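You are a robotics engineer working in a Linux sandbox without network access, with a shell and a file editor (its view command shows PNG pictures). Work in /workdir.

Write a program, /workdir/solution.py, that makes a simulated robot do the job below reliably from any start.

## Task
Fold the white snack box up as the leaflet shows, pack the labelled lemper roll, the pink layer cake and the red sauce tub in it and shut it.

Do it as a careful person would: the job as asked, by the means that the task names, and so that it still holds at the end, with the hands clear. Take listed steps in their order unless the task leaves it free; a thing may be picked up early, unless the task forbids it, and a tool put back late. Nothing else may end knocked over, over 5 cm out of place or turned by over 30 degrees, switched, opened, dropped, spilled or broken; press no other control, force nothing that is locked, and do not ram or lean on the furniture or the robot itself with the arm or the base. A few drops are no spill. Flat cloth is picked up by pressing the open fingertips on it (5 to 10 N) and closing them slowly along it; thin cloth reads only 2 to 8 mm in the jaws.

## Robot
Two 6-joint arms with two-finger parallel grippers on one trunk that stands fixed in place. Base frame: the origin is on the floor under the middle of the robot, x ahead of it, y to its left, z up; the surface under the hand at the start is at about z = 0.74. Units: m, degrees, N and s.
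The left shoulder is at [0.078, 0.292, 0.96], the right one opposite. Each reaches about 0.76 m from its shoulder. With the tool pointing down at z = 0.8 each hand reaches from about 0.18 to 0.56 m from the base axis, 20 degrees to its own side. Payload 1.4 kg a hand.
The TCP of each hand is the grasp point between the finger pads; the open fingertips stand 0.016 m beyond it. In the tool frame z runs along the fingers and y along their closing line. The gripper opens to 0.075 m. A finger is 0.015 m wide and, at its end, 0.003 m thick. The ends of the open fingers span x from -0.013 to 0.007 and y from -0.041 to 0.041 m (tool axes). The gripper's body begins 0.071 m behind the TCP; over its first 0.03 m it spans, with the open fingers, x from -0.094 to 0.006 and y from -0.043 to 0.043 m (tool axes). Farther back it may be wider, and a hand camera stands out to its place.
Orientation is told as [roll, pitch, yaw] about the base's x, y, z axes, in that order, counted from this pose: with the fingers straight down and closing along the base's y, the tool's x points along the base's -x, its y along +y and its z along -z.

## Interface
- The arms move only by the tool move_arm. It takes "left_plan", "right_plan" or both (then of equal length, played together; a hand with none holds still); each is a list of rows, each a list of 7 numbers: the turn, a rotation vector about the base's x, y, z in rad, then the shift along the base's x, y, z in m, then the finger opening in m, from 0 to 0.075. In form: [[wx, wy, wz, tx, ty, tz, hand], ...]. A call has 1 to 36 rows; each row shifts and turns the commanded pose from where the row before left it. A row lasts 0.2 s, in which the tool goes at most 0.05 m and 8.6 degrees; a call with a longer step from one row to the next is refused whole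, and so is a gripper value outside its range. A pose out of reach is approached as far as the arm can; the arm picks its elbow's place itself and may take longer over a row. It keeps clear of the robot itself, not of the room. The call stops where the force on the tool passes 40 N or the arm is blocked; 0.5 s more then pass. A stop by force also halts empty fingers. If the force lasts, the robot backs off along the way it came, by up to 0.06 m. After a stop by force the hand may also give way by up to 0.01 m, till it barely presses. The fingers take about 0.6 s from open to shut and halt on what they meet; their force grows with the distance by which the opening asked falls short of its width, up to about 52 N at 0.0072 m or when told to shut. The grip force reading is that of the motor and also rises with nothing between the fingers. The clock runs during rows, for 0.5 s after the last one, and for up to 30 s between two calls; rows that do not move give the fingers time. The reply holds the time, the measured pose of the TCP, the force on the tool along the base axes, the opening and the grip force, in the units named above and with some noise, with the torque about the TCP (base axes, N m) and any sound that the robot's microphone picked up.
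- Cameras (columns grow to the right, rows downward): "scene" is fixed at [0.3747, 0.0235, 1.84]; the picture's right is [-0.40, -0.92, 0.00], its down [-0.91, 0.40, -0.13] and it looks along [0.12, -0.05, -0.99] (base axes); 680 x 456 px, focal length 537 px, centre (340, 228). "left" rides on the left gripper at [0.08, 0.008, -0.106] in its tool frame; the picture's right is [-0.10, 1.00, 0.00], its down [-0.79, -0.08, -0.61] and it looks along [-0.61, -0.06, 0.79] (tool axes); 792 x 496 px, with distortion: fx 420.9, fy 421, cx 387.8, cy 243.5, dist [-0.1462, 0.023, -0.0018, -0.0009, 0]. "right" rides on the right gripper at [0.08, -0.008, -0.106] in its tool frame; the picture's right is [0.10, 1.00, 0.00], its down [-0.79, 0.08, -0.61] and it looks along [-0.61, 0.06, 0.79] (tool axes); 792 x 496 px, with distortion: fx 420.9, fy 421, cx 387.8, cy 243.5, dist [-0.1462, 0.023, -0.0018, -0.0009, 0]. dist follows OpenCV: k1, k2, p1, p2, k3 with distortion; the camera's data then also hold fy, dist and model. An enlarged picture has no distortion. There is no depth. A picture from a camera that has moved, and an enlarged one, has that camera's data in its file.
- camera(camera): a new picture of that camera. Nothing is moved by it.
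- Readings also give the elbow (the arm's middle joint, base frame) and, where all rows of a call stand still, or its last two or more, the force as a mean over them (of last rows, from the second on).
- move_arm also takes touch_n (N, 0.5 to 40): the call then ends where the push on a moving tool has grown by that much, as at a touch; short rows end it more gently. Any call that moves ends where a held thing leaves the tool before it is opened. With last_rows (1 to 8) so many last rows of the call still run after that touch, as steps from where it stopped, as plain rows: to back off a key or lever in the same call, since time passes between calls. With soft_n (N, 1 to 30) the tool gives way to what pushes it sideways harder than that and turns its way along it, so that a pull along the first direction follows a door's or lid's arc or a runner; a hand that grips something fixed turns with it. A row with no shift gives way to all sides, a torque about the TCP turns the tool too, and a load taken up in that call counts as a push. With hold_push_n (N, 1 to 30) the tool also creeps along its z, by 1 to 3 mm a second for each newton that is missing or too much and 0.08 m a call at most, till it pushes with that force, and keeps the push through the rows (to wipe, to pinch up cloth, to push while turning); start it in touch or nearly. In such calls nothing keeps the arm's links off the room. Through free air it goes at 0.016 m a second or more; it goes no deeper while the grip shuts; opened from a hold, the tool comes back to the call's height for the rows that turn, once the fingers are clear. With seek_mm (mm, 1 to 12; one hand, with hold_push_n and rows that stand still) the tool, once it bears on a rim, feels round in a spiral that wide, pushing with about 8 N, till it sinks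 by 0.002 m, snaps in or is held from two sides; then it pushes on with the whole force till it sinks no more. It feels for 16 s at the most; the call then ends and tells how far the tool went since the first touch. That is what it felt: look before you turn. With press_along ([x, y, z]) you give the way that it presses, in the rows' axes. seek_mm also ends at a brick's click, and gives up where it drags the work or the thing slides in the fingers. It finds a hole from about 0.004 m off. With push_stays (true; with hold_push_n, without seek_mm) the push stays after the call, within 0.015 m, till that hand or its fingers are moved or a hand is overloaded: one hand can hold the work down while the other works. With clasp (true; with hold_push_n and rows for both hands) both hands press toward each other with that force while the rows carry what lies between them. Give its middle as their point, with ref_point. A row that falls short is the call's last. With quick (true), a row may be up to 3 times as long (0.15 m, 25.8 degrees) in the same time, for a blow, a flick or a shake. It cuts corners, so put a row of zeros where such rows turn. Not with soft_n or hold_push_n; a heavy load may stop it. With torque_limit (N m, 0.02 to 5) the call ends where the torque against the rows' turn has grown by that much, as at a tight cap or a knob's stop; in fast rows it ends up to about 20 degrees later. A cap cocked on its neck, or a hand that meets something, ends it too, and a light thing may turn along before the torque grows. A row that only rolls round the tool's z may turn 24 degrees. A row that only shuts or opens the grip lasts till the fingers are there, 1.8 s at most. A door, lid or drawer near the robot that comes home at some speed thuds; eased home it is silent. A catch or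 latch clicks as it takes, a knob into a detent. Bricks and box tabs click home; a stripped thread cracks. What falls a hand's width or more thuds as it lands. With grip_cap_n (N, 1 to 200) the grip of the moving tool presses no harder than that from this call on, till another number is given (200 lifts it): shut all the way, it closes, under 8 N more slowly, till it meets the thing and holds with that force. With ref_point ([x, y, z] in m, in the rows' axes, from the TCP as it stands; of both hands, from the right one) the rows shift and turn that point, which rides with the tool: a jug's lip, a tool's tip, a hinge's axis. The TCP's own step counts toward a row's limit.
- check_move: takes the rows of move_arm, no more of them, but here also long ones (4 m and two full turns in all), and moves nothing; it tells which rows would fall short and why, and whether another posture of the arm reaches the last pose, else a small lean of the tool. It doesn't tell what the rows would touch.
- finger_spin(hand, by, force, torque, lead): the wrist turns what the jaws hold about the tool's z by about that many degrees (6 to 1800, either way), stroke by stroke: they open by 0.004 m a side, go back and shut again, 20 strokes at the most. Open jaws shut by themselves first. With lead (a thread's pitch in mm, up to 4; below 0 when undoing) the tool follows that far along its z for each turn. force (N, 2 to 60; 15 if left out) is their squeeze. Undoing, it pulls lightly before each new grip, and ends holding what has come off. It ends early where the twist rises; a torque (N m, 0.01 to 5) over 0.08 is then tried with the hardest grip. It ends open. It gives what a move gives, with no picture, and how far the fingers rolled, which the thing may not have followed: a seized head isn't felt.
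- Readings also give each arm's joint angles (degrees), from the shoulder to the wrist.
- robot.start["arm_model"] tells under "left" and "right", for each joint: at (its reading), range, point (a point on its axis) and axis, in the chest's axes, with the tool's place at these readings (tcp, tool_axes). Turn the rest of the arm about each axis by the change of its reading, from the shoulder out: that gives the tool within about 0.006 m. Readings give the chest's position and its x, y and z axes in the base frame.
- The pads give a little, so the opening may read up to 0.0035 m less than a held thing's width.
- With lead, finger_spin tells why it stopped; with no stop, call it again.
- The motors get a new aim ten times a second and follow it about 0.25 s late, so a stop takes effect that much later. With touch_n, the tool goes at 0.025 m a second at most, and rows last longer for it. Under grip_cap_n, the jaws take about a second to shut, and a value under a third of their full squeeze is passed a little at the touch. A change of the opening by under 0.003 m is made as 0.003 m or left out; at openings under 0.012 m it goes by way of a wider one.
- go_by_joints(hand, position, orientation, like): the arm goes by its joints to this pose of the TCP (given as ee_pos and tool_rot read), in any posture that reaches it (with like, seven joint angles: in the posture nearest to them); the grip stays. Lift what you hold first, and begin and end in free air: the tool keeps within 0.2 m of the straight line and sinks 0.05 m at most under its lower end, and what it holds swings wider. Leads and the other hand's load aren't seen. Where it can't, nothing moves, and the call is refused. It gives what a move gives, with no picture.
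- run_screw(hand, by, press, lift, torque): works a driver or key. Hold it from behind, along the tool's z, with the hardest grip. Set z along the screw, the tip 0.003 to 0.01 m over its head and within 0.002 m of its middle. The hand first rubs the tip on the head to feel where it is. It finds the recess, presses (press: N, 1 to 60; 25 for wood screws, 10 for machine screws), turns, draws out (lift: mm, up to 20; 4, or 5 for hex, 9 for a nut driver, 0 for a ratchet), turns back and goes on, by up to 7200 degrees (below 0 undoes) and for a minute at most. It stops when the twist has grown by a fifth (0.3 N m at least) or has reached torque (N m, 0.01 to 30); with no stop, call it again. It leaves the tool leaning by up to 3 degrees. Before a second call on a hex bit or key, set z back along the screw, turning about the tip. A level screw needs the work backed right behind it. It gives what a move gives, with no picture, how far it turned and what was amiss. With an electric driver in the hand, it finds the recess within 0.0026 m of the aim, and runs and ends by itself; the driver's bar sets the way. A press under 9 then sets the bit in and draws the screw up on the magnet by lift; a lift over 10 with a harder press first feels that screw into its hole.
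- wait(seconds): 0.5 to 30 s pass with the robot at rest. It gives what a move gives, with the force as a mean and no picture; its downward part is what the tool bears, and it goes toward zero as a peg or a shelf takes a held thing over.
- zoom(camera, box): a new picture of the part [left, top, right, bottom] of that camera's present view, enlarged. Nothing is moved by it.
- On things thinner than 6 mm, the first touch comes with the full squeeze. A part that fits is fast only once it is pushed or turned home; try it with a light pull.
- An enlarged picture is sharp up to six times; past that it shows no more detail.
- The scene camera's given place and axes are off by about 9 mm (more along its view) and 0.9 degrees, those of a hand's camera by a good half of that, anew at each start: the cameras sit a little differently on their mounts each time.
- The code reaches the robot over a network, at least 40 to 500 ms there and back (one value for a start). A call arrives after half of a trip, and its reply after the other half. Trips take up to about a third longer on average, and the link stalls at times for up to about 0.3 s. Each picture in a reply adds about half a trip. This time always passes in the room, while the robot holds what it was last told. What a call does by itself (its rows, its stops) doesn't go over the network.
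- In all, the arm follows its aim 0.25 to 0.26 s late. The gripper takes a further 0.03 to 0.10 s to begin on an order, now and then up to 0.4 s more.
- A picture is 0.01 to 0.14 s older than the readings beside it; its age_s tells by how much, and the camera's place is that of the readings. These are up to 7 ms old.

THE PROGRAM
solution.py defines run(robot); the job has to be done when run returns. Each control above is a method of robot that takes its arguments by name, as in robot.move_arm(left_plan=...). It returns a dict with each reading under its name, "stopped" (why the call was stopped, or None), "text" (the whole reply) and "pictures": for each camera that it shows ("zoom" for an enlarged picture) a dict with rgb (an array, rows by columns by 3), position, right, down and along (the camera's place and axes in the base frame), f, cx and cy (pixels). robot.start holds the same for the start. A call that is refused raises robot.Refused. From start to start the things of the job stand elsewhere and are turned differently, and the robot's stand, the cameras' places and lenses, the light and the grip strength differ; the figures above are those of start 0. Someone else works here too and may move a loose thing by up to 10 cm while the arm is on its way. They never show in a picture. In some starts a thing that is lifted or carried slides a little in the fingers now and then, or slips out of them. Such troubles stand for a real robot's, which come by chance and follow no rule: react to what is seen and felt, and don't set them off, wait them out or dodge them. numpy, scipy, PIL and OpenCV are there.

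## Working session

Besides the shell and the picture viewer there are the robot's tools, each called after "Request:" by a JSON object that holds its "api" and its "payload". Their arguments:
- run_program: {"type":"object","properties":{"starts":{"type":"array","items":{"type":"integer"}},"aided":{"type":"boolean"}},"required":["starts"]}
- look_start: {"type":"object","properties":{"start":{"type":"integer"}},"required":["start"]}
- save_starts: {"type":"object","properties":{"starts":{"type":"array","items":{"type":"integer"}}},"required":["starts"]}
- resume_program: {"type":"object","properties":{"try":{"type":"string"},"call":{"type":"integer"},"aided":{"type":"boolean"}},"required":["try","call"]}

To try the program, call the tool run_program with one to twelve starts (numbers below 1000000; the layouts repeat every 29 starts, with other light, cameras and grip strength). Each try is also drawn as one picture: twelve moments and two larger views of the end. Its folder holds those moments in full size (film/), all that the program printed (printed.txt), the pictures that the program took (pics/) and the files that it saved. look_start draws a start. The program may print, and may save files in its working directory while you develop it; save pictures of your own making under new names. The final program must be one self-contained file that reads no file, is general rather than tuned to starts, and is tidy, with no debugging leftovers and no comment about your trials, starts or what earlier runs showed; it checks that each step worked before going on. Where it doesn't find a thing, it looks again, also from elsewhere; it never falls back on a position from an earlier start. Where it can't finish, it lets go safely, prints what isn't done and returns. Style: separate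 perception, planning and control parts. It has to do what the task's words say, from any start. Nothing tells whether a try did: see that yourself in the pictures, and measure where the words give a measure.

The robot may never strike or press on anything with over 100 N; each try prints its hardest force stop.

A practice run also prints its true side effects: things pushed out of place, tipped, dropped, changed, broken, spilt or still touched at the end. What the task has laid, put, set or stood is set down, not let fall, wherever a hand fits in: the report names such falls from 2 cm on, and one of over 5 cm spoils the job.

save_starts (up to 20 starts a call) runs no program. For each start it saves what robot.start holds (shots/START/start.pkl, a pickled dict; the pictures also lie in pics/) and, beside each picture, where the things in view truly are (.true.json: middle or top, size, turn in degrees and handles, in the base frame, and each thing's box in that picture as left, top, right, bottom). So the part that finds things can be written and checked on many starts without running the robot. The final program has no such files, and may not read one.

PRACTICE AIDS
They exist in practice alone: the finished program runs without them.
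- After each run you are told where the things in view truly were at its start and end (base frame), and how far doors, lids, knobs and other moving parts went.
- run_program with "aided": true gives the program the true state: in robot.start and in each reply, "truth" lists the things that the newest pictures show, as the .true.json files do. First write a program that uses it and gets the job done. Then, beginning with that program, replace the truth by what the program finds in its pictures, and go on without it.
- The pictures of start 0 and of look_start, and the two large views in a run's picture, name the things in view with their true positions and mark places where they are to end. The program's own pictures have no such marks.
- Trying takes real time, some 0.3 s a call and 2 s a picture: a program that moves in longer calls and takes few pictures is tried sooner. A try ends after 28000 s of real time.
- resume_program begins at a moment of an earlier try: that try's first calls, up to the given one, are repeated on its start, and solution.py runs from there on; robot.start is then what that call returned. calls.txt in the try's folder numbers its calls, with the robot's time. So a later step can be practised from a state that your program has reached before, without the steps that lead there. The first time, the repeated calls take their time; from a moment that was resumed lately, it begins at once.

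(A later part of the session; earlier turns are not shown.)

```bash
cd /workdir; sed -n 1,330p src/g_job.py
```

```text
# ----------------------------------------------------------------------------
# The job
# ----------------------------------------------------------------------------
class Job:
    def __init__(self, robot):
        self.estimate = Estimate()
        self.arms = Arms(robot, self.estimate)
        self.eyes = Eyes(robot, self.arms)
        self.tabletop, self.bench = self.eyes.tabletop, None
        self.loose, self.packed, self.holding = {}, {}, set()

    @property
    def carton(self):
        return self.estimate.carton()

    def note(self, text):
        pass

    def persist(self, step, *args, tries=4):
        """Does a step; after a setback clears the hands and does it again."""
        for left in reversed(range(tries)):
            try:
                return step(*args)
            except Setback as setback:
                self.note('setback: %s' % setback)
                self.clear_hands(keep_hold=left == tries - 1)
                if not left:
                    raise
                print('Trying again, for %s.' % setback)

    # Moving the hands

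    def obstacles(self, but=None):
        snacks = [snack.points() for name, snack in self.loose.items() if name != but]
        return np.vstack([carton_points(self.carton, ('base',)), self.tabletop.obstacles()] + snacks)

    def travel(self, hand, goal):
        arms, other = self.arms, OTHER[hand]
        obstacles = np.vstack([self.obstacles(), piece_points(robot_pieces(other, arms.joints(other), arms.opening(other)))])
        arms.swing({hand: plan_travel(hand, arms.aim[hand], goal, obstacles)})
        arms.realign(hand)

    def retire(self, *hands, to=rest_aim):
        for hand in hands:
            if np.linalg.norm(self.arms.aim[hand].point - to(hand).point) > 0.005:
                self.travel(hand, to(hand))

    def let_up(self, *hands, back=0.03):
        aims = {hand: self.arms.aim[hand] for hand in hands}
        self.arms.follow({hand: [aim.relaxed(), aim.withdrawn(back)] for hand, aim in aims.items()}, pace=0.02)

    def press(self, hand, aims):
        """Pushes as hard as the aims ask, or as the robot's force limit allows."""
        try:
            self.arms.follow({hand: aims})
        except Stopped:
            self.arms.follow({hand: [aims[-1].relaxed()], OTHER[hand]: [self.arms.aim[OTHER[hand]]]})

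    def take(self, hand, grip, opening, back, rise=0.0):
        """Comes in along the fingers and shuts them on card."""
        self.travel(hand, grip.but(opening=opening).withdrawn(back).shifted(rise * Z))
        if not self.holding:
            self.confirm_box()
        self.arms.follow({hand: [grip.relaxed().but(opening=opening)]}, pace=0.02)
        self.shut_on_card(hand, [grip.relaxed(), grip], 35)

    def shut_on_card(self, hand, aims, force=25):
        self.arms.follow({hand: aims}, grip_cap_n=force)
        self.check_card(hand)

    def check_card(self, hand):
        if self.arms.opening(hand) < 0.0012:
            raise Setback('the %s hand does not have the card' % hand)

    def let_go(self, hand, opening=0.02, back=0.06, rise=0.015):
        aim = self.arms.aim[hand].relaxed()
        opened = aim.but(opening=opening)
        self.holding.discard(hand)
        self.arms.follow({hand: [aim] + [opened] * 3 + [opened.withdrawn(back).shifted(rise * Z)]}, pace=0.02)

    def clear_hands(self, keep_hold):
        """The hands stop pushing, open, draw back from where they truly are and go to rest."""
        kept = {hand for hand in self.holding if keep_hold and self.arms.opening(hand) > 0.0012}
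        if self.holding and not kept and max(self.carton.bends['inner', side] for side in HAND_AT) < 45:
            self.estimate.expect_bend('front', 61, 5)
        for hand in sorted(set(HANDS) - kept, key=lambda hand: (hand in self.holding, hand)):
            now = self.arms.actual(hand).relaxed()
            if np.linalg.norm(now.point - rest_aim(hand).point) > 0.03:
                now = now.but(opening=min(self.arms.opening(hand) + 0.014, OPEN))
                way = [now] * 4 + [aim for aim in (now.withdrawn(0.04), now.withdrawn(0.09)) if reach_margin(hand, [aim]) > 2]
                try:
                    self.arms.follow({hand: way}, pace=0.02)
                    self.retire(hand)
                except Setback:
                    self.arms.escape(hand, now.opening)
                    self.retire(hand)
        self.holding = kept

    # Finding things

    def views_from_elsewhere(self, *scene_views):
        """Ever more views of the table, for as long as they are asked for; hands that hold the box stay."""
        free = [hand for hand in HANDS if hand not in self.holding]
        for place in (rest_aim, lookout_aim):
            self.retire(*free, to=place)
            yield from (look() for look in scene_views)
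            yield from (self.eyes.view(hand) for hand in free)

    def find_box(self, twists=range(-36, 37, 6), least=0.55):
        for view in self.views_from_elsewhere(lambda: self.eyes.view('scene')):
            if self.eyes.search_box(view, twists, least):
                self.eyes.refine(self.eyes.box_view(), least=least)
                return view
        raise Setback('the box is not to be seen')

    def look_at_box(self, shift=0.006, twist=2, least=0.4):
        self.estimate.doubt_place(shift, twist)
        if not self.eyes.refine(self.eyes.box_view(), least=least):
            self.find_box(least=least)
        self.note('looked')

    def confirm_box(self):
        """Makes sure that the box, which no hand holds, has stayed in its place."""
        planned = self.carton
        self.estimate.doubt_place(0.003, 1)
        if not (self.eyes.refine(self.eyes.box_view(), least=0.42) and self.carton.near(planned, 0.007, 3)):
            raise Setback('the box is not where it was')

    def check_bend(self, view, crease, least, most):
        """Measures a crease; one that the view doesn't show is taken to be as expected."""
        angle = self.eyes.measure_bend(view, crease, 0, most)
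        self.note('measured %s %s' % (crease, angle))
        if angle is not None and angle < least:
            raise Setback('a panel has sprung back to %.0f degrees' % angle)

    def find_snacks(self, snacks):
        """Looks round each snack's last place, then all over the table."""
        def area(x, y, half):
            return lambda: self.eyes.close_up(vec(x, y, TABLE) + cuboid((-half, half), (-half, half), (0,)))

        areas = [area(*self.loose[snack.name].foot[:2], 0.13) for snack in snacks if snack.name in self.loose]
        best = {snack.name: (None, 0.3) for snack in snacks}
        for view in self.views_from_elsewhere(*areas, *(area(0.46, y, 0.25) for y in (0.22, -0.38, -0.05))):
            for snack in snacks:
                best[snack.name] = max(best[snack.name], self.eyes.spot(view, snack.at(TABLE * Z, 0)), key=lambda pair: pair[1])
            if min(score for _, score in best.values()) > 0.5:
                break
        for name, (snack, _) in best.items():
            if snack is None:
                raise Setback('the %s is not to be seen' % name)
            self.loose[name] = snack
        self.note('snacks %s' % [float(round(score, 2)) for _, score in best.values()])

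    def calibrate(self, count):
        """Each hand's camera looks at the flat blank, which shows where the hand truly is."""
        views = []
        for hand in HANDS:
            for aim in plan_survey(hand, self.carton)[:count]:
                self.travel(hand, aim)
                view = self.eyes.view(hand)
                if self.estimate.mount_spread(hand) > 0.002:
                    self.estimate.learn_mount(view)
                views += [view] if self.eyes.refine(view, WIDE_SEARCH) else []
            self.retire(hand)
        return views

    def survey(self):
        first = [self.eyes.wrap(self.eyes.robot.start['pictures'][hand], hand) for hand in HANDS]
        for view in first:
            self.estimate.learn_mount(view)
        self.arms.swing({hand: [rest_aim(hand)] for hand in HANDS})
        views = [self.eyes.scene, self.find_box(range(0, 360, 6))] + self.calibrate(3)
        self.eyes.map_table(views + [self.eyes.view(hand) for hand in HANDS])
        side = 1 if cosd(self.carton.yaw) < 0 else -1
        self.bench = Bench(side, self.tabletop.overrun(Bench(side, 0).flat))
        self.find_snacks(SNACKS)

    # Moving the snacks

    def pick(self, snack, grip):
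        """Comes down on a snack in steps, looking again before each, and gives it as it was gripped."""
        hand, arms = grip.hand, self.arms
        self.travel(hand, grip.approach(snack)[0])
        for step, tolerance in ((1, 0.03), (2, 0.012)):
            seen, score = self.eyes.spot(self.eyes.view(hand), snack)
            twist = 0 if seen is None or snack.round else wrap(seen.yaw - snack.yaw, 180)
            self.note('seen %.2f' % score)
            if score < 0.4 or np.linalg.norm(seen.foot - snack.foot) > tolerance or abs(twist) > 25:
                raise Setback('the %s is not where it was' % snack.name)
            snack = self.loose[snack.name] = snack.at(seen.foot, snack.yaw + twist)
            arms.follow({hand: [grip.approach(snack)[step]]})
        arms.follow({hand: [grip.aim(snack, 0.014)]})
        arms.follow({hand: [grip.aim(snack, -OPEN)] * 5}, grip_cap_n=snack.squeeze)
        self.note('gripped')
        self.check_grip(snack, grip)
        return snack

    def has(self, snack, grip):
        return -0.009 < self.arms.opening(grip.hand) - grip.width(snack) < 0.012

    def check_grip(self, snack, grip):
        if not self.has(snack, grip):
            raise Setback('the %s is not in the fingers' % snack.name)

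    def carry(self, grip, stations):
        aims = [aim.but(opening=0.0) for _, aim in grip.carry(stations)]
        self.arms.follow({grip.hand: aims}, pace=0.015, holding=True)
        self.check_grip(stations[0], grip)

    def set_down(self, grip):
        hand = grip.hand
        self.arms.follow({hand: [self.arms.aim[hand].but(force=-1.5 * Z)]}, holding=True)
        self.note('set down')
        self.let_go(hand, self.arms.opening(hand) + 0.009, HOVER, 0)

    def put_back(self, grip, stations):
        """After a setback a snack that is still in the fingers goes back the way it came."""
        if self.has(stations[0], grip):
            way, now = grip.carry(stations), self.arms.actual(grip.hand).relaxed()
            reached = int(np.argmin([np.linalg.norm(aim.point - now.point) for _, aim in way]))
            self.arms.aim[grip.hand] = now
            self.carry(grip, [snack for snack, _ in way[reached::-1]] + stations[:1])
            self.set_down(grip)

    def move(self, grip, stations, check=None):
        """Picks a snack and takes it through its stations; `check` is called before the last four."""
        stations = [self.pick(stations[0], grip)] + stations[1:]
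        try:
            if check:
                self.carry(grip, stations[:-4])
                check()
            self.carry(grip, stations[-5:])
        except Setback:
            self.note('trouble')
            self.put_back(grip, stations)
            raise
        self.set_down(grip)
        self.loose[stations[0].name] = stations[-1]

    def park(self, name):
        """Moves a snack that is in the way, or that could not be packed as it stands."""
        self.find_snacks([self.loose[name]])
        snack, obstacles = self.loose[name], self.obstacles(but=name)
        swept = swept_points(self.carton, self.bench, self.tabletop)
        if crowding(snack.foot, swept, []) > 0.008 or not any(packing_grips(snack, obstacles)):
            self.move_aside(snack, swept)

    def move_aside(self, snack, swept):
        others = [other for other in self.loose.values() if other is not snack]
        plan = plan_parking(snack, others, swept, self.tabletop, self.obstacles(but=snack.name))
        if plan is None:
            raise Setback('the %s cannot be moved aside' % snack.name)
        self.move(*plan)

    def make_room(self):
        for snack in SNACKS:
            self.persist(self.park, snack.name)

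    def lies_in_box(self, name):
        self.find_snacks([self.loose[name]])
        return (abs(self.carton.local(self.loose[name].foot))[:2] < (85, 55)).all()

    def pack(self, name):
        self.look_at_box()
        if not self.carton.near(WORK_PLACE, 0.03, 9):
            self.fetch_box()
        if not self.lies_in_box(name):
            plan = plan_packing(self.loose[name], self.carton, self.obstacles(but=name))
            if plan is None:
                self.move_aside(self.loose[name], carton_points(self.carton))
                raise Setback('the %s could not be packed from where it was' % name)
            self.move(*plan, self.confirm_box)
            if not self.lies_in_box(name):
                raise Setback('the %s is not in the box' % name)
        self.packed[name] = self.loose.pop(name)

    # Bringing the blank to the bench

    def bring_blank(self):
        for _ in range(8):
            self.find_box()
            self.note('blank')
            carton, goal = self.carton, self.bench.flat
            if carton.near(goal, 0.014, 4):
                return
            way = plan_slide_way(carton, carton.towards(goal, 1 / FOLLOWS), self.tabletop)
            strokes = plan_slide(way, self.tabletop)
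            for hand in HANDS:
                self.travel(hand, strokes[hand][0].withdrawn(0.03))
            self.confirm_box()
            self.arms.follow({hand: [aims[0].relaxed()] + aims for hand, aims in strokes.items()}, pace=0.015)
            self.note('slid')
            self.let_up(*HANDS)
            end = carton.towards(way[len(strokes['left']) - 1], FOLLOWS)
            self.estimate.expect_place(end.centre, end.yaw, 0.02, 6)
        raise Setback('the blank does not follow the fingers')

    def lay_out(self):
        """Leaves the flat blank at its place on the bench, with room round it."""
        self.find_box()
        self.make_room()
        if not self.carton.near(self.bench.flat, 0.014, 4):
            self.bring_blank()
            self.make_room()
        self.calibrate(5)
        self.look_at_box()

    # Folding

    def tip_base(self, hand, hold):
        """With the back wall held flat, the base is raised and let down again; gives the tilt that it keeps."""
        side, arms = self.bench.side, self.arms
        push = self.carton.axes[:, 1]
        self.travel(hand, plan_raising(self.carton, side, 9)[0].relaxed().shifted(0.02 * Z - 0.007 * push))
        self.estimate.doubt_place(0.003, 1)
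        self.eyes.refine(self.eyes.view(hand))
        aims = plan_raising(self.carton, side, 9)
        arms.follow({hand: [aims[0].shifted(-0.006 * push).but(force=-2.5 * Z), aims[0].but(force=5 * push - 2.3 * Z)]}, pace=0.007)
        self.note('edge')
        arms.follow({hand: aims, OTHER[hand]: plan_counter(hold, aims)})
        arms.wait(2)
        self.note('raised')
        off = [aims[-1].relaxed(), aims[-1].relaxed().shifted(-0.09 * push)]
        arms.follow({hand: off, OTHER[hand]: [hold]}, pace=0.02)
        self.estimate.flat = 'back'
        arms.follow({hand: [front_grip(self.carton.bent({'back': 22}), side, -92, 0.05, 23).withdrawn(0.06)]}, pace=0.03)
        tilt = self.eyes.measure_bend(self.eyes.view(hand), 'back', 0, 45)
        self.note('tilt %s' % tilt)
```

```bash
cd /workdir; sed -n 330,600p src/g_job.py
```

```text
        self.note('tilt %s' % tilt)
        if tilt is None or tilt < 10:
            raise Setback('the base did not come up')
        return tilt

    def raise_walls(self):
        """Folds the back wall and the front wall, and turns the box with its front toward the robot."""
        bench, side, arms = self.bench, self.bench.side, self.arms
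        self.look_at_box()
        if not self.carton.near(bench.flat, 0.025, 7):
            self.lay_out()
        hand, holder, hold = HAND_AT[-side], HAND_AT[side], back_wall_hold(self.carton, side)
        self.travel(holder, hold.withdrawn(0.03))
        self.confirm_box()
        arms.follow({holder: [hold.relaxed(), hold]})
        tilt = self.tip_base(hand, hold)
        around = front_grip(self.carton, side, -92, 0.05, max(45 - tilt, 0))
        grip = front_grip(self.carton.bent({'back': 45}), side)
        arms.follow({hand: [around.withdrawn(0.04), around, grip.but(opening=0.012)]})
        self.shut_on_card(hand, [grip])
        self.estimate.expect_bend('back', 45, 3)
        self.let_up(holder)
        self.retire(holder)
        self.note('pinched')
        arms.follow({hand: plan_overfolding(self.carton, bench)}, pace=0.02)
        arms.wait(15)
        self.note('overfolded')
        self.check_card(hand)
        arms.follow({hand: plan_front_wall(bench)}, pace=0.02)
        arms.wait(10)
        self.note('front bent')
        eased = bench.turned.bent({'front': 76})
        arms.follow({hand: plan_turning(bench) + [front_grip(eased, side)]}, pace=0.02)
        self.note('turned')
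        self.check_card(hand)
        self.let_go(hand, 0.03, 0.11, 0)
        self.estimate.flat = 'base'
        self.estimate.expect_place(eased.centre, eased.yaw, 0.012, 4)
        self.estimate.expect_bend('front', 68, 5)
        self.estimate.expect_bend('back', 67, 5)
        self.estimate.doubt_bends(['lid'], 2)
        self.retire(hand)
        self.look_at_box()

    def take_box(self, side):
        """A hand takes the box, which no hand holds, and brings it to its place."""
        self.look_at_box()
        self.take(HAND_AT[side], box_hold(self.carton, side).relaxed(), 0.03, 0.055, 0.015)
        self.arms.follow({HAND_AT[side]: plan_squaring(self.carton, side)}, pace=0.015)
        self.estimate.expect_place(WORK_PLACE.centre, WORK_PLACE.yaw, 0.006, 2)
        self.estimate.expect_bend('front', 89, 2)
        self.holding.add(HAND_AT[side])

    def fetch_box(self):
        """Brings the walled box back to its place from wherever it has got to."""
        side = -1 if self.carton.centre[1] > 0 else 1
        self.take_box(side)
        self.let_go(HAND_AT[side])
        self.retire(HAND_AT[side])
        self.look_at_box()

    def hold_box(self, side):
        """The hand of one side comes to hold the box, and the other hand is free."""
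        hand = HAND_AT[side]
        if not self.holding:
            self.look_at_box()
            if self.carton.bends['inner', side] > 45 and not self.carton.near(WORK_PLACE, 0.03, 9):
                self.fetch_box()
            self.take_box(side)
        elif hand not in self.holding:
            self.take(hand, box_hold(self.carton, side), 0.026, 0.055, 0.015)
            self.holding.add(hand)
        if OTHER[hand] in self.holding:
            self.let_go(OTHER[hand])
        self.look_at_box()

    def release_box(self):
        for hand in sorted(self.holding):
            self.let_go(hand)
        self.retire(*HANDS)

    def work(self, hand, aims, **options):
        """One hand goes through its aims while the other holds the box against it."""
        holder = OTHER[hand]
        hold = self.arms.aim[holder]
        self.arms.follow({hand: aims + aims[-1:], holder: plan_bracing(hold, aims) + [hold]}, **options)
        self.check_card(holder)

    def fold_ear(self, ear, side):
        self.hold_box(-side)
        hand, carton = HAND_AT[side], self.carton
        if ear == 'front ear':
            aims = plan_front_ear(carton, side)
            self.travel(hand, aims[0].withdrawn(0.06))
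        else:
            aims = plan_back_ear(carton, side)
            self.travel(hand, aims[0].shifted(0.05 * side * carton.axes[:, 0] + 0.01 * Z))
            self.estimate.expect_bend('back', 57, 5)
        self.work(hand, aims)
        self.estimate.expect_bend((ear, side), 93, 5)
        self.note(ear)
        self.check_bend(self.eyes.view(hand) if ear == 'front ear' else self.eyes.box_view(), (ear, side), 60, 125)

    def right_back_wall(self, side):
        self.hold_box(-side)
        hand, aims = HAND_AT[side], plan_righting(self.carton, side)
        self.travel(hand, aims[0])
        self.arms.follow({hand: aims[1:]}, pace=0.015)
        self.estimate.expect_bend('back', 80, 3)
        self.eyes.measure_bend(self.eyes.box_view(), 'back', 60, 95)

    def roll_side_wall(self, side):
        """The holder tips the box about a line on its own side, so that a finger gets under the free edge."""
        self.hold_box(-side)
        hand, holder, arms, carton = HAND_AT[side], HAND_AT[-side], self.arms, self.carton
        pivot = 98 if carton.bends['inner', -side] > 45 else 150
        aims, hold, out = plan_side_wall(carton, side), arms.aim[holder], side * carton.axes[:, 0]
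        under = aims[0].relaxed()
        self.travel(hand, under.shifted(0.035 * out + 0.01 * Z))
        arms.follow({holder: [hold.relaxed(), hold.relaxed().turned(carton.at(-pivot * side, 0), carton.axes[:, 1], -6 * side)]})
        self.note('tilted')
        arms.follow({hand: [under.shifted(0.03 * out), under]})
        arms.follow({hand: aims[:1], holder: [hold.relaxed(), hold]})
        self.work(hand, aims[1:])
        self.note('laid over')
        arms.follow({hand: plan_tuck(carton, side)})
        self.note('tucked')
        heard = arms.clicks
        for force in (25, 35, 50):
            arms.follow({hand: [arms.aim[hand].relaxed().but(opening=0.0)] * 3}, grip_cap_n=force)
            if arms.opening(hand) < 0.0115:
                break
        self.note('shut %d' % force)
        arms.follow({hand: [side_hold(carton, side, 0.0, 0)]}, grip_cap_n=25)
        for _ in range(5):
            clicked = arms.clicks >= heard + 2
            self.press(hand, [side_hold(carton, side, 0.0, 16)] * 3)
            self.press(hand, [side_hold(carton, side, 0.013, press) for press in (16, 26, 26)])
            self.note('press')
            if clicked:
                break
        if arms.clicks == heard:
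            raise Setback('the tabs of a side wall did not click home')
        arms.follow({hand: [side_hold(carton, side, 0.013, 8), side_hold(carton, side, 0.0, 8)]}, grip_cap_n=20)
        for crease in ('outer', 'rim', 'inner', 'front ear', 'back ear'):
            self.estimate.expect_bend((crease, side), 90, 1)
        for wall in ('front', 'back'):
            self.estimate.expect_bend(wall, 88, 2)
        self.holding.add(hand)
        self.note('clicks %d' % (arms.clicks - heard))

    def fold_flap(self, side):
        self.hold_box(-side)
        hand, aims = HAND_AT[side], plan_flap(self.carton, side)
        self.take(hand, aims[0].relaxed(), 0.06, 0.04)
        self.work(hand, aims[:4])
        self.note('flap turned')
        self.work(hand, aims[4:] + aims[-1:] * 5, pace=0.008)
        self.note('flap pushed')
        self.work(hand, [aims[-2].relaxed(), aims[-2].relaxed().shifted(0.02 * Z).withdrawn(0.06)])
        self.estimate.expect_bend('flap', 60, 5)
        self.check_bend(self.eyes.view(hand), 'flap', 40, 100)

    def fold_wing(self, side):
        self.hold_box(-side)
        hand, aims = HAND_AT[side], plan_wing(self.carton, side)
        self.travel(hand, aims[0].withdrawn(0.04))
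        self.work(hand, aims[:7])
        self.note('wing pushed')
        self.work(hand, aims[7:-4], grip_cap_n=20)
        self.note('wing squeezed')
        self.work(hand, aims[-4:])
        self.estimate.expect_bend(('wing', side), 90, 4)
        self.check_bend(self.eyes.view(hand), ('wing', side), 65, 120)

    def set_fork(self, side):
        """The fingers get astride the flap's crease, with the flap folded far enough to pass the front wall."""
        hand = HAND_AT[side]
        for lead in (0.7, 1.4, 0.0):
            self.travel(hand, plan_fork_entry(self.carton, side, 0)[0].withdrawn(0.02))
            self.estimate.doubt_bends(['lid', 'flap'], 3)
            self.eyes.refine(self.eyes.view(hand), least=0.4)
            self.note('looked')
            aims = plan_fork_entry(self.carton, side, lead)
            self.work(hand, aims)
            self.note('astride')
            now = self.arms.actual(hand)
            if abs(now.point[2] - aims[-1].point[2] + 0.004) < 0.016:
                return
            self.work(hand, [now.relaxed().but(opening=0.068), aims[0]])
        raise Setback('the flap did not go between the fingers')

    def shut_lid(self, side):
        self.hold_box(-side)
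        self.set_fork(side)
        hand, arms, carton, angle = HAND_AT[side], self.arms, self.carton, 54
        self.let_go(OTHER[hand])
        self.retire(OTHER[hand])
        arms.follow({hand: [lid_fork(carton, side, t) for t in (6, 14, 26, 40, angle)]})
        self.note('lid %d' % angle)
        for _ in range(6):
            now = arms.actual(hand)
            spare = (now.point[2] - abs(now.axes[2, 1]) * FORK / 2 - TABLE) / MM - 77
            if spare < 3:
                break
            angle += np.clip(spare / 2, 2, 8)
            arms.follow({hand: [lid_fork(carton, side, angle)]})
            self.note('lid %d' % angle)
        aims = plan_shutting(carton, side, 70)
        arms.follow({hand: aims})
        self.note('shutting')
        arms.wait(7)
        arms.follow({hand: [aims[-1].relaxed(), aims[-1].relaxed().shifted(0.08 * Z)]})
        self.retire(hand)
        for crease in ('lid', 'flap'):
            self.estimate.expect_bend(crease, 90, 2)
        self.look_at_box(0.012, 3)
        self.travel(hand, side_lookout(self.carton, side))
        angle = self.eyes.measure_by_outline(self.eyes.view(hand), 'lid', 30, 92)
        self.note('measured lid %s' % angle)
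        self.retire(hand)
        if angle < 82:
            self.estimate.expect_bend('lid', angle, 4)
            raise Setback('the lid has sprung open again')


def job_steps(job):
    """The steps in the leaflet's order. The ears are folded first on the side whose wall is rolled in last."""
    def first():
        return -job.bench.side

    return ([('find the box and the snacks', job.survey), ('lay the blank out', job.lay_out),
             ('raise the front and back walls', job.raise_walls)]
            + [('fold a %s in' % ear, lambda ear=ear, sign=sign: job.fold_ear(ear, sign * first()))
               for sign in (1, -1) for ear in ('back ear', 'front ear')]
            + [('set the back wall upright', lambda: job.right_back_wall(-first())),
               ('roll the first side wall in', lambda: job.roll_side_wall(-first())),
               ('roll the second side wall in', lambda: job.roll_side_wall(first())), ('let the box go', job.release_box)]
            + [('pack the %s' % snack.name, lambda snack=snack: job.pack(snack.name)) for snack in SNACKS]
            + [('bend the tuck flap', lambda: job.fold_flap(1)), ('bend the right wing', lambda: job.fold_wing(1)),
               ('bend the left wing', lambda: job.fold_wing(-1)), ('shut the lid', lambda: job.shut_lid(-1))])


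def run(robot):
    job = Job(robot)
    steps = job_steps(job)
    for index, (_, step) in enumerate(steps):
        try:
            job.persist(step)
        except Setback as setback:
            print('Stopped, for %s. Not done: %s.' % (setback, '; '.join(name for name, _ in steps[index:])))
            return
    print('The box is folded, packed and shut.')
```

Request:
{"api": "run_program", "payload": {"starts": [51,52,53,54,55,56,57,30,32,37,49], "aided": true}}

```text
start 51: the program ran to its end; ended at 670 s after 312 calls; force stops 0; side effects: none; picture: runs/077_start51/film.png
truly, at the start (base frame, m): white snack box middle [0.43, -0.215, 0.741], turned 9.0 degrees; labelled lemper roll middle [0.301, 0.141, 0.757], turned 118.0 degrees; white snack box inside top [0.43, -0.211, 0.743], turned 9.0 degrees; pink layer cake middle [0.562, 0.156, 0.751], turned -134.0 degrees; red sauce tub middle [0.539, -0.519, 0.753], turned -57.0 degrees; white snack box left front ear middle [0.323, -0.325, 0.741], turned to -0.0 degrees (shut 90.0, open 0.0); white snack box front wall middle [0.444, -0.308, 0.741], turned to 0.0 degrees (shut 90.0, open 0.0); white snack box left lid wing middle [0.293, -0.046, 0.741], turned to 0.0 degrees (shut 90.0, open 0.0); white snack box left outer wall middle [0.301, -0.235, 0.741], turned to -0.0 degrees (shut 90.0, open 0.0); white snack box tuck flap middle [0.39, 0.057, 0.741], turned to -0.0 degrees (shut 90.0, open 0.0); white snack box left wall top middle [0.265, -0.24, 0.741], turned to 0.0 degrees (shut 90.0, open 0.0); white snack box lid middle [0.403, -0.031, 0.741], turned to -0.0 degrees (shut 90.0, open 0.0); white snack box left inner wall middle [0.231, -0.245, 0.741], turned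 to 0.0 degrees (shut 90.0, open 0.0); white snack box left back ear middle [0.296, -0.142, 0.741], turned to 0.0 degrees (shut 90.0, open 0.0); white snack box right front ear middle [0.565, -0.289, 0.741], turned to -0.0 degrees (shut 90.0, open 0.0); white snack box back wall middle [0.417, -0.122, 0.741], turned to -0.0 degrees (shut 90.0, open 0.0)
truly, at the end (base frame, m): white snack box middle [0.422, -0.014, 0.741], turned -92.0 degrees; white snack box left wall top middle [0.425, 0.082, 0.807], turned to 87.8 degrees (shut 90.0, open 0.0); white snack box left front ear middle [0.391, 0.083, 0.773], turned to 89.5 degrees (shut 90.0, open 0.0); white snack box left outer wall middle [0.425, 0.085, 0.774], turned to 89.6 degrees (shut 90.0, open 0.0); white snack box right wall top middle [0.419, -0.109, 0.807], turned to 89.2 degrees (shut 90.0, open 0.0); white snack box right front ear middle [0.385, -0.108, 0.773], turned to 89.5 degrees (shut 90.0, open 0.0); white snack box left inner wall middle [0.425, 0.078, 0.775], turned to 91.6 degrees (shut 90.0, open 0.0); white snack box left lid wing middle [0.425, 0.073, 0.78], turned to 91.5 degrees (shut 90.0, open 0.0); white snack box right outer wall middle [0.419, -0.112, 0.774], turned to 89.6 degrees (shut 90.0, open 0.0); white snack box right inner wall middle [0.419, -0.105, 0.775], turned to 90.1 degrees (shut 90.0, open 0.0); white snack box right lid wing middle [0.42, -0.1, 0.78], turned to 90.8 degrees (shut 90.0, open 0.0); white snack box front wall middle [0.36, -0.012, 0.774], turned to 89.2 degrees (shut 90.0, open 0.0); white snack box tuck flap middle [0.363, -0.012, 0.773], turned to 88.6 degrees (shut 90.0, open 0.0); white snack box lid middle [0.422, -0.014, 0.804], turned to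 91.1 degrees (shut 90.0, open 0.0)
truly, parts that move: white snack box left front ear turns from 90 (shut) to 0 (open) degrees: -0 at the start, -0 to 91.5 on the way, 89.5 at the end; white snack box front wall turns from 90 (shut) to 0 (open) degrees: 0 at the start, -2.1 to 117.6 on the way, 89.2 at the end; white snack box left lid wing turns from 90 (shut) to 0 (open) degrees: 0 at the start, 0 to 172 on the way, 91.5 at the end; white snack box left outer wall turns from 90 (shut) to 0 (open) degrees: -0 at the start, -0 to 90.3 on the way, 89.6 at the end; white snack box tuck flap turns from 90 (shut) to 0 (open) degrees: -0 at the start, -0 to 134.5 on the way, 88.6 at the end; white snack box left wall top turns from 90 (shut) to 0 (open) degrees: 0 at the start, 0 to 89.9 on the way, 87.8 at the end; white snack box lid turns from 90 (shut) to 0 (open) degrees: -0 at the start, -4.7 to 91.1 on the way, 91.1 at the end; white snack box left inner wall turns from 90 (shut) to 0 (open) degrees: 0 at the start, 0 to 112.9 on the way, 91.6 at the end
ok | setbacks 1 | lid=91.1? flap=88.6

start 52: the program ran to its end; ended at 582 s after 261 calls; force stops 1, the hardest at 40 N; side effects: sb roll broken; picture: runs/077_start52/film.png
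truly, at the start (base frame, m): white snack box middle [0.436, -0.026, 0.741], turned -89.0 degrees; labelled lemper roll middle [0.455, 0.276, 0.757], turned 97.0 degrees; white snack box inside top [0.44, -0.026, 0.743], turned -89.0 degrees; pink layer cake middle [0.618, 0.223, 0.751], turned -148.0 degrees; red sauce tub middle [0.487, -0.347, 0.753], turned -147.0 degrees; white snack box left inner wall middle [0.432, 0.177, 0.741], turned to 0.0 degrees (shut 90.0, open 0.0); white snack box left wall top middle [0.433, 0.141, 0.741], turned to 0.0 degrees (shut 90.0, open 0.0); white snack box left front ear middle [0.341, 0.095, 0.741], turned to -0.0 degrees (shut 90.0, open 0.0); white snack box left outer wall middle [0.434, 0.105, 0.741], turned to 0.0 degrees (shut 90.0, open 0.0); white snack box right front ear middle [0.346, -0.15, 0.741], turned to -0.0 degrees (shut 90.0, open 0.0); white snack box left back ear middle [0.526, 0.099, 0.741], turned to 0.0 degrees (shut 90.0, open 0.0); white snack box front wall middle [0.342, -0.027, 0.741], turned to 0.0 degrees (shut 90.0, open 0.0); white snack box right outer wall middle [0.439, -0.157, 0.741], turned to 0.0 degrees (shut 90.0, open 0.0); white snack box right wall top middle [0.439, -0.192, 0.741], turned to 0.0 degrees (shut 90.0, open 0.0); white snack box right inner wall middle [0.44, -0.228, 0.741], turned to 0.0 degrees (shut 90.0, open 0.0); white snack box left lid wing middle [0.621, 0.089, 0.741], turned to 0.0 degrees (shut 90.0, open 0.0)
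truly, at the end (base frame, m): white snack box middle [0.437, -0.008, 0.741], turned -94.0 degrees; labelled lemper roll middle [0.421, 0.166, 0.757], turned 89.0 degrees; white snack box inside top [0.441, -0.008, 0.743], turned -94.0 degrees; pink layer cake middle [0.565, 0.444, 0.751], turned -75.0 degrees; red sauce tub middle [0.488, -0.415, 0.753], turned 108.0 degrees; white snack box right lid wing middle [0.493, -0.123, 0.867], turned to 1.2 degrees (shut 90.0, open 0.0); white snack box right wall top middle [0.431, -0.103, 0.807], turned to 88.8 degrees (shut 90.0, open 0.0); white snack box right front ear middle [0.396, -0.1, 0.773], turned to 89.5 degrees (shut 90.0, open 0.0); white snack box right outer wall middle [0.431, -0.106, 0.774], turned to 89.6 degrees (shut 90.0, open 0.0); white snack box left front ear middle [0.409, 0.09, 0.773], turned to 89.5 degrees (shut 90.0, open 0.0); white snack box right inner wall middle [0.431, -0.099, 0.775], turned to 90.5 degrees (shut 90.0, open 0.0); white snack box left wall top middle [0.443, 0.087, 0.807], turned to 89.6 degrees (shut 90.0, open 0.0); white snack box left lid wing middle [0.507, 0.099, 0.867], turned to 1.4 degrees (shut 90.0, open 0.0); white snack box left outer wall middle [0.443, 0.091, 0.774], turned to 89.6 degrees (shut 90.0, open 0.0); white snack box left inner wall middle [0.443, 0.084, 0.775], turned to 89.7 degrees (shut 90.0, open 0.0); white snack box left back ear middle [0.477, 0.085, 0.773], turned to 89.5 degrees (shut 90.0, open 0.0)
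truly, parts that move: white snack box left inner wall turns from 90 (shut) to 0 (open) degrees: 0 at the start, 0 to 111.2 on the way, 89.7 at the end; white snack box left wall top turns from 90 (shut) to 0 (open) degrees: 0 at the start, 0 to 90.7 on the way, 89.6 at the end; white snack box left front ear turns from 90 (shut) to 0 (open) degrees: -0 at the start, -0 to 91.3 on the way, 89.5 at the end; white snack box left outer wall turns from 90 (shut) to 0 (open) degrees: 0 at the start, 0 to 90.3 on the way, 89.6 at the end; white snack box right front ear turns from 90 (shut) to 0 (open) degrees: -0 at the start, -0.2 to 91.8 on the way, 89.5 at the end; white snack box left back ear turns from 90 (shut) to 0 (open) degrees: 0 at the start, -1 to 118.9 on the way, 89.5 at the end; white snack box front wall turns from 90 (shut) to 0 (open) degrees: 0 at the start, -3.4 to 117.2 on the way, 89.2 at the end; white snack box right outer wall turns from 90 (shut) to 0 (open) degrees: 0 at the start, -1.9 to 90 on the way, 89.6 at the end
FAILED in 11 pack the lemper roll at call 259: Setback('the lemper roll is not in the fingers') | setbacks 4 | lid=-0.1? flap=1.3?

start 53: the program ran to its end; ended at 143 s after 110 calls; force stops 0; side effects: none; picture: runs/077_start53/film.png
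truly, at the start (base frame, m): white snack box middle [0.46, -0.228, 0.741], turned -72.0 degrees; labelled lemper roll middle [0.509, 0.155, 0.757], turned 0.0 degrees; white snack box inside top [0.464, -0.226, 0.743], turned -72.0 degrees; pink layer cake middle [0.685, 0.034, 0.751], turned -47.0 degrees; red sauce tub middle [0.491, -0.54, 0.753], turned 104.0 degrees; white snack box front wall middle [0.371, -0.257, 0.741], turned to 0.0 degrees (shut 90.0, open 0.0); white snack box left front ear middle [0.334, -0.14, 0.741], turned to -0.0 degrees (shut 90.0, open 0.0); white snack box left inner wall middle [0.398, -0.035, 0.741], turned to 0.0 degrees (shut 90.0, open 0.0); white snack box right front ear middle [0.41, -0.373, 0.741], turned to -0.0 degrees (shut 90.0, open 0.0); white snack box left wall top middle [0.409, -0.069, 0.741], turned to 0.0 degrees (shut 90.0, open 0.0); white snack box left outer wall middle [0.42, -0.103, 0.741], turned to 0.0 degrees (shut 90.0, open 0.0); white snack box right outer wall middle [0.501, -0.352, 0.741], turned to 0.0 degrees (shut 90.0, open 0.0); white snack box right wall top middle [0.512, -0.386, 0.741], turned to 0.0 degrees (shut 90.0, open 0.0); white snack box back wall middle [0.55, -0.199, 0.741], turned to -0.0 degrees (shut 90.0, open 0.0); white snack box left back ear middle [0.511, -0.083, 0.741], turned to 0.0 degrees (shut 90.0, open 0.0); white snack box right inner wall middle [0.523, -0.42, 0.741], turned to 0.0 degrees (shut 90.0, open 0.0)
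truly, at the end (base frame, m): white snack box middle [0.46, -0.228, 0.741], turned -72.0 degrees; labelled lemper roll middle [0.559, 0.346, 0.757], turned 95.0 degrees; white snack box inside top [0.464, -0.226, 0.743], turned -72.0 degrees; pink layer cake middle [0.685, 0.034, 0.751], turned -47.0 degrees; red sauce tub middle [0.491, -0.54, 0.753], turned 104.0 degrees; white snack box right front ear middle [0.41, -0.373, 0.741], turned to -0.0 degrees (shut 90.0, open 0.0); white snack box front wall middle [0.371, -0.257, 0.741], turned to 0.0 degrees (shut 90.0, open 0.0); white snack box right outer wall middle [0.501, -0.352, 0.741], turned to 0.0 degrees (shut 90.0, open 0.0); white snack box right wall top middle [0.512, -0.386, 0.741], turned to 0.0 degrees (shut 90.0, open 0.0); white snack box right inner wall middle [0.523, -0.42, 0.741], turned to 0.0 degrees (shut 90.0, open 0.0); white snack box left front ear middle [0.334, -0.14, 0.741], turned to -0.0 degrees (shut 90.0, open 0.0); white snack box right back ear middle [0.586, -0.316, 0.741], turned to 0.0 degrees (shut 90.0, open 0.0); white snack box left outer wall middle [0.42, -0.103, 0.741], turned to 0.0 degrees (shut 90.0, open 0.0); white snack box back wall middle [0.55, -0.199, 0.741], turned to -0.0 degrees (shut 90.0, open 0.0); white snack box left wall top middle [0.409, -0.069, 0.741], turned to 0.0 degrees (shut 90.0, open 0.0); white snack box left inner wall middle [0.398, -0.035, 0.741], turned to 0.0 degrees (shut 90.0, open 0.0)
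truly, parts that move: white snack box front wall turns from 90 (shut) to 0 (open) degrees: 0 at the start, 0 to 0 on the way, 0 at the end; white snack box left front ear turns from 90 (shut) to 0 (open) degrees: -0 at the start, -0 to -0 on the way, -0 at the end; white snack box left inner wall turns from 90 (shut) to 0 (open) degrees: 0 at the start, 0 to 0 on the way, 0 at the end; white snack box right front ear turns from 90 (shut) to 0 (open) degrees: -0 at the start, -0 to -0 on the way, -0 at the end; white snack box left wall top turns from 90 (shut) to 0 (open) degrees: 0 at the start, 0 to 0 on the way, 0 at the end; white snack box left outer wall turns from 90 (shut) to 0 (open) degrees: 0 at the start, 0 to 0 on the way, 0 at the end; white snack box right outer wall turns from 90 (shut) to 0 (open) degrees: 0 at the start, 0 to 0 on the way, 0 at the end; white snack box right wall top turns from 90 (shut) to 0 (open) degrees: 0 at the start, 0 to 0 on the way, 0 at the end
FAILED in 1 lay the blank out at call 108: Setback('the layer cake cannot be moved aside') | setbacks 20 | lid=-0.0?

start 54: the program ran to its end; ended at 739 s after 320 calls; force stops 2, the hardest at 40 N; side effects: none; picture: runs/077_start54/film.png
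truly, at the start (base frame, m): white snack box middle [0.46, 0.058, 0.741], turned 179.0 degrees; labelled lemper roll middle [0.486, 0.326, 0.757], turned -65.0 degrees; white snack box inside top [0.46, 0.054, 0.743], turned 179.0 degrees; pink layer cake middle [0.287, 0.323, 0.751], turned 67.0 degrees; red sauce tub middle [0.307, -0.234, 0.753], turned 179.0 degrees; white snack box right back ear middle [0.337, -0.033, 0.741], turned to 0.0 degrees (shut 90.0, open 0.0); white snack box right inner wall middle [0.258, 0.061, 0.741], turned to 0.0 degrees (shut 90.0, open 0.0); white snack box right wall top middle [0.293, 0.06, 0.741], turned to 0.0 degrees (shut 90.0, open 0.0); white snack box right outer wall middle [0.329, 0.06, 0.741], turned to 0.0 degrees (shut 90.0, open 0.0); white snack box right lid wing middle [0.347, -0.128, 0.741], turned to 0.0 degrees (shut 90.0, open 0.0); white snack box back wall middle [0.459, -0.036, 0.741], turned to -0.0 degrees (shut 90.0, open 0.0); white snack box right front ear middle [0.339, 0.152, 0.741], turned to -0.0 degrees (shut 90.0, open 0.0); white snack box lid middle [0.458, -0.128, 0.741], turned to -0.0 degrees (shut 90.0, open 0.0); white snack box front wall middle [0.461, 0.152, 0.741], turned to 0.0 degrees (shut 90.0, open 0.0); white snack box tuck flap middle [0.457, -0.217, 0.741], turned to -0.0 degrees (shut 90.0, open 0.0); white snack box left back ear middle [0.581, -0.036, 0.741], turned to 0.0 degrees (shut 90.0, open 0.0)
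truly, at the end (base frame, m): white snack box middle [0.423, -0.008, 0.741], turned -90.0 degrees; white snack box left wall top middle [0.423, 0.088, 0.807], turned to 86.5 degrees (shut 90.0, open 0.0); white snack box right wall top middle [0.423, -0.103, 0.807], turned to 88.7 degrees (shut 90.0, open 0.0); white snack box right front ear middle [0.389, -0.103, 0.773], turned to 89.5 degrees (shut 90.0, open 0.0); white snack box left front ear middle [0.388, 0.087, 0.773], turned to 89.5 degrees (shut 90.0, open 0.0); white snack box left outer wall middle [0.423, 0.091, 0.774], turned to 89.6 degrees (shut 90.0, open 0.0); white snack box right outer wall middle [0.423, -0.106, 0.774], turned to 89.6 degrees (shut 90.0, open 0.0); white snack box left inner wall middle [0.423, 0.084, 0.775], turned to 92.9 degrees (shut 90.0, open 0.0); white snack box right inner wall middle [0.423, -0.099, 0.775], turned to 90.6 degrees (shut 90.0, open 0.0); white snack box left lid wing middle [0.423, 0.078, 0.78], turned to 93.3 degrees (shut 90.0, open 0.0); white snack box right lid wing middle [0.424, -0.093, 0.78], turned to 93.1 degrees (shut 90.0, open 0.0); white snack box front wall middle [0.361, -0.008, 0.774], turned to 89.2 degrees (shut 90.0, open 0.0); white snack box tuck flap middle [0.364, -0.008, 0.773], turned to 88.6 degrees (shut 90.0, open 0.0)
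truly, parts that move: white snack box right back ear turns from 90 (shut) to 0 (open) degrees: 0 at the start, -0.1 to 118.2 on the way, 89.5 at the end; white snack box right inner wall turns from 90 (shut) to 0 (open) degrees: 0 at the start, 0 to 110.9 on the way, 90.6 at the end; white snack box right wall top turns from 90 (shut) to 0 (open) degrees: 0 at the start, 0 to 91 on the way, 88.7 at the end; white snack box right outer wall turns from 90 (shut) to 0 (open) degrees: 0 at the start, 0 to 90.3 on the way, 89.6 at the end; white snack box right lid wing turns from 90 (shut) to 0 (open) degrees: 0 at the start, 0 to 172 on the way, 93.1 at the end; white snack box back wall turns from 90 (shut) to 0 (open) degrees: -0 at the start, -0 to 139.1 on the way, 91.2 at the end; white snack box right front ear turns from 90 (shut) to 0 (open) degrees: -0 at the start, -0 to 91.2 on the way, 89.5 at the end; white snack box lid turns from 90 (shut) to 0 (open) degrees: -0 at the start, -4.3 to 91 on the way, 91 at the end
ok | setbacks 2 | lid=91.0? flap=88.6?

start 55: the program ran to its end; ended at 750 s after 327 calls; force stops 0; side effects: none; picture: runs/077_start55/film.png
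truly, at the start (base frame, m): white snack box middle [0.392, -0.144, 0.741], turned -100.0 degrees; labelled lemper roll middle [0.442, 0.226, 0.757], turned 92.0 degrees; white snack box inside top [0.396, -0.144, 0.743], turned -100.0 degrees; pink layer cake middle [0.619, 0.158, 0.751], turned 97.0 degrees; red sauce tub middle [0.482, -0.462, 0.753], turned 95.0 degrees; white snack box right front ear middle [0.28, -0.249, 0.741], turned to -0.0 degrees (shut 90.0, open 0.0); white snack box right outer wall middle [0.37, -0.273, 0.741], turned to 0.0 degrees (shut 90.0, open 0.0); white snack box left front ear middle [0.321, -0.007, 0.741], turned to -0.0 degrees (shut 90.0, open 0.0); white snack box front wall middle [0.299, -0.128, 0.741], turned to 0.0 degrees (shut 90.0, open 0.0); white snack box right wall top middle [0.364, -0.308, 0.741], turned to 0.0 degrees (shut 90.0, open 0.0); white snack box right inner wall middle [0.358, -0.343, 0.741], turned to 0.0 degrees (shut 90.0, open 0.0); white snack box right back ear middle [0.463, -0.28, 0.741], turned to 0.0 degrees (shut 90.0, open 0.0); white snack box left wall top middle [0.42, 0.021, 0.741], turned to 0.0 degrees (shut 90.0, open 0.0); white snack box left inner wall middle [0.426, 0.056, 0.741], turned to 0.0 degrees (shut 90.0, open 0.0); white snack box back wall middle [0.485, -0.16, 0.741], turned to -0.0 degrees (shut 90.0, open 0.0); white snack box left outer wall middle [0.414, -0.015, 0.741], turned to 0.0 degrees (shut 90.0, open 0.0)
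truly, at the end (base frame, m): white snack box middle [0.426, -0.003, 0.741], turned -90.0 degrees; white snack box left wall top middle [0.425, 0.092, 0.807], turned to 87.6 degrees (shut 90.0, open 0.0); white snack box left front ear middle [0.391, 0.092, 0.773], turned to 89.5 degrees (shut 90.0, open 0.0); white snack box left outer wall middle [0.425, 0.095, 0.774], turned to 89.6 degrees (shut 90.0, open 0.0); white snack box left inner wall middle [0.425, 0.088, 0.775], turned to 91.7 degrees (shut 90.0, open 0.0); white snack box left lid wing middle [0.426, 0.083, 0.78], turned to 92.4 degrees (shut 90.0, open 0.0); white snack box right wall top middle [0.426, -0.099, 0.807], turned to 86.5 degrees (shut 90.0, open 0.0); white snack box right front ear middle [0.392, -0.099, 0.773], turned to 89.5 degrees (shut 90.0, open 0.0); white snack box right outer wall middle [0.426, -0.102, 0.774], turned to 89.6 degrees (shut 90.0, open 0.0); white snack box right inner wall middle [0.426, -0.095, 0.775], turned to 92.9 degrees (shut 90.0, open 0.0); white snack box right lid wing middle [0.427, -0.09, 0.78], turned to 89.9 degrees (shut 90.0, open 0.0); white snack box front wall middle [0.364, -0.004, 0.774], turned to 89.2 degrees (shut 90.0, open 0.0); white snack box tuck flap middle [0.367, -0.004, 0.773], turned to 88.6 degrees (shut 90.0, open 0.0); white snack box lid middle [0.426, -0.003, 0.804], turned to 91.0 degrees (shut 90.0, open 0.0)
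truly, parts that move: white snack box right front ear turns from 90 (shut) to 0 (open) degrees: -0 at the start, -0 to 91.4 on the way, 89.5 at the end; white snack box right outer wall turns from 90 (shut) to 0 (open) degrees: 0 at the start, 0 to 90.4 on the way, 89.6 at the end; white snack box left front ear turns from 90 (shut) to 0 (open) degrees: -0 at the start, -0 to 91.7 on the way, 89.5 at the end; white snack box front wall turns from 90 (shut) to 0 (open) degrees: 0 at the start, -3.3 to 117.3 on the way, 89.2 at the end; white snack box right wall top turns from 90 (shut) to 0 (open) degrees: 0 at the start, 0 to 90.1 on the way, 86.5 at the end; white snack box right inner wall turns from 90 (shut) to 0 (open) degrees: 0 at the start, 0 to 117.8 on the way, 92.9 at the end; white snack box right back ear turns from 90 (shut) to 0 (open) degrees: 0 at the start, -0.5 to 116.3 on the way, 89.5 at the end; white snack box left wall top turns from 90 (shut) to 0 (open) degrees: 0 at the start, 0 to 90 on the way, 87.6 at the end
ok | setbacks 0 | lid=91.0? flap=88.6?

start 56: the program ran to its end; ended at 559 s after 272 calls; force stops 0; side effects: none; picture: runs/077_start56/film.png
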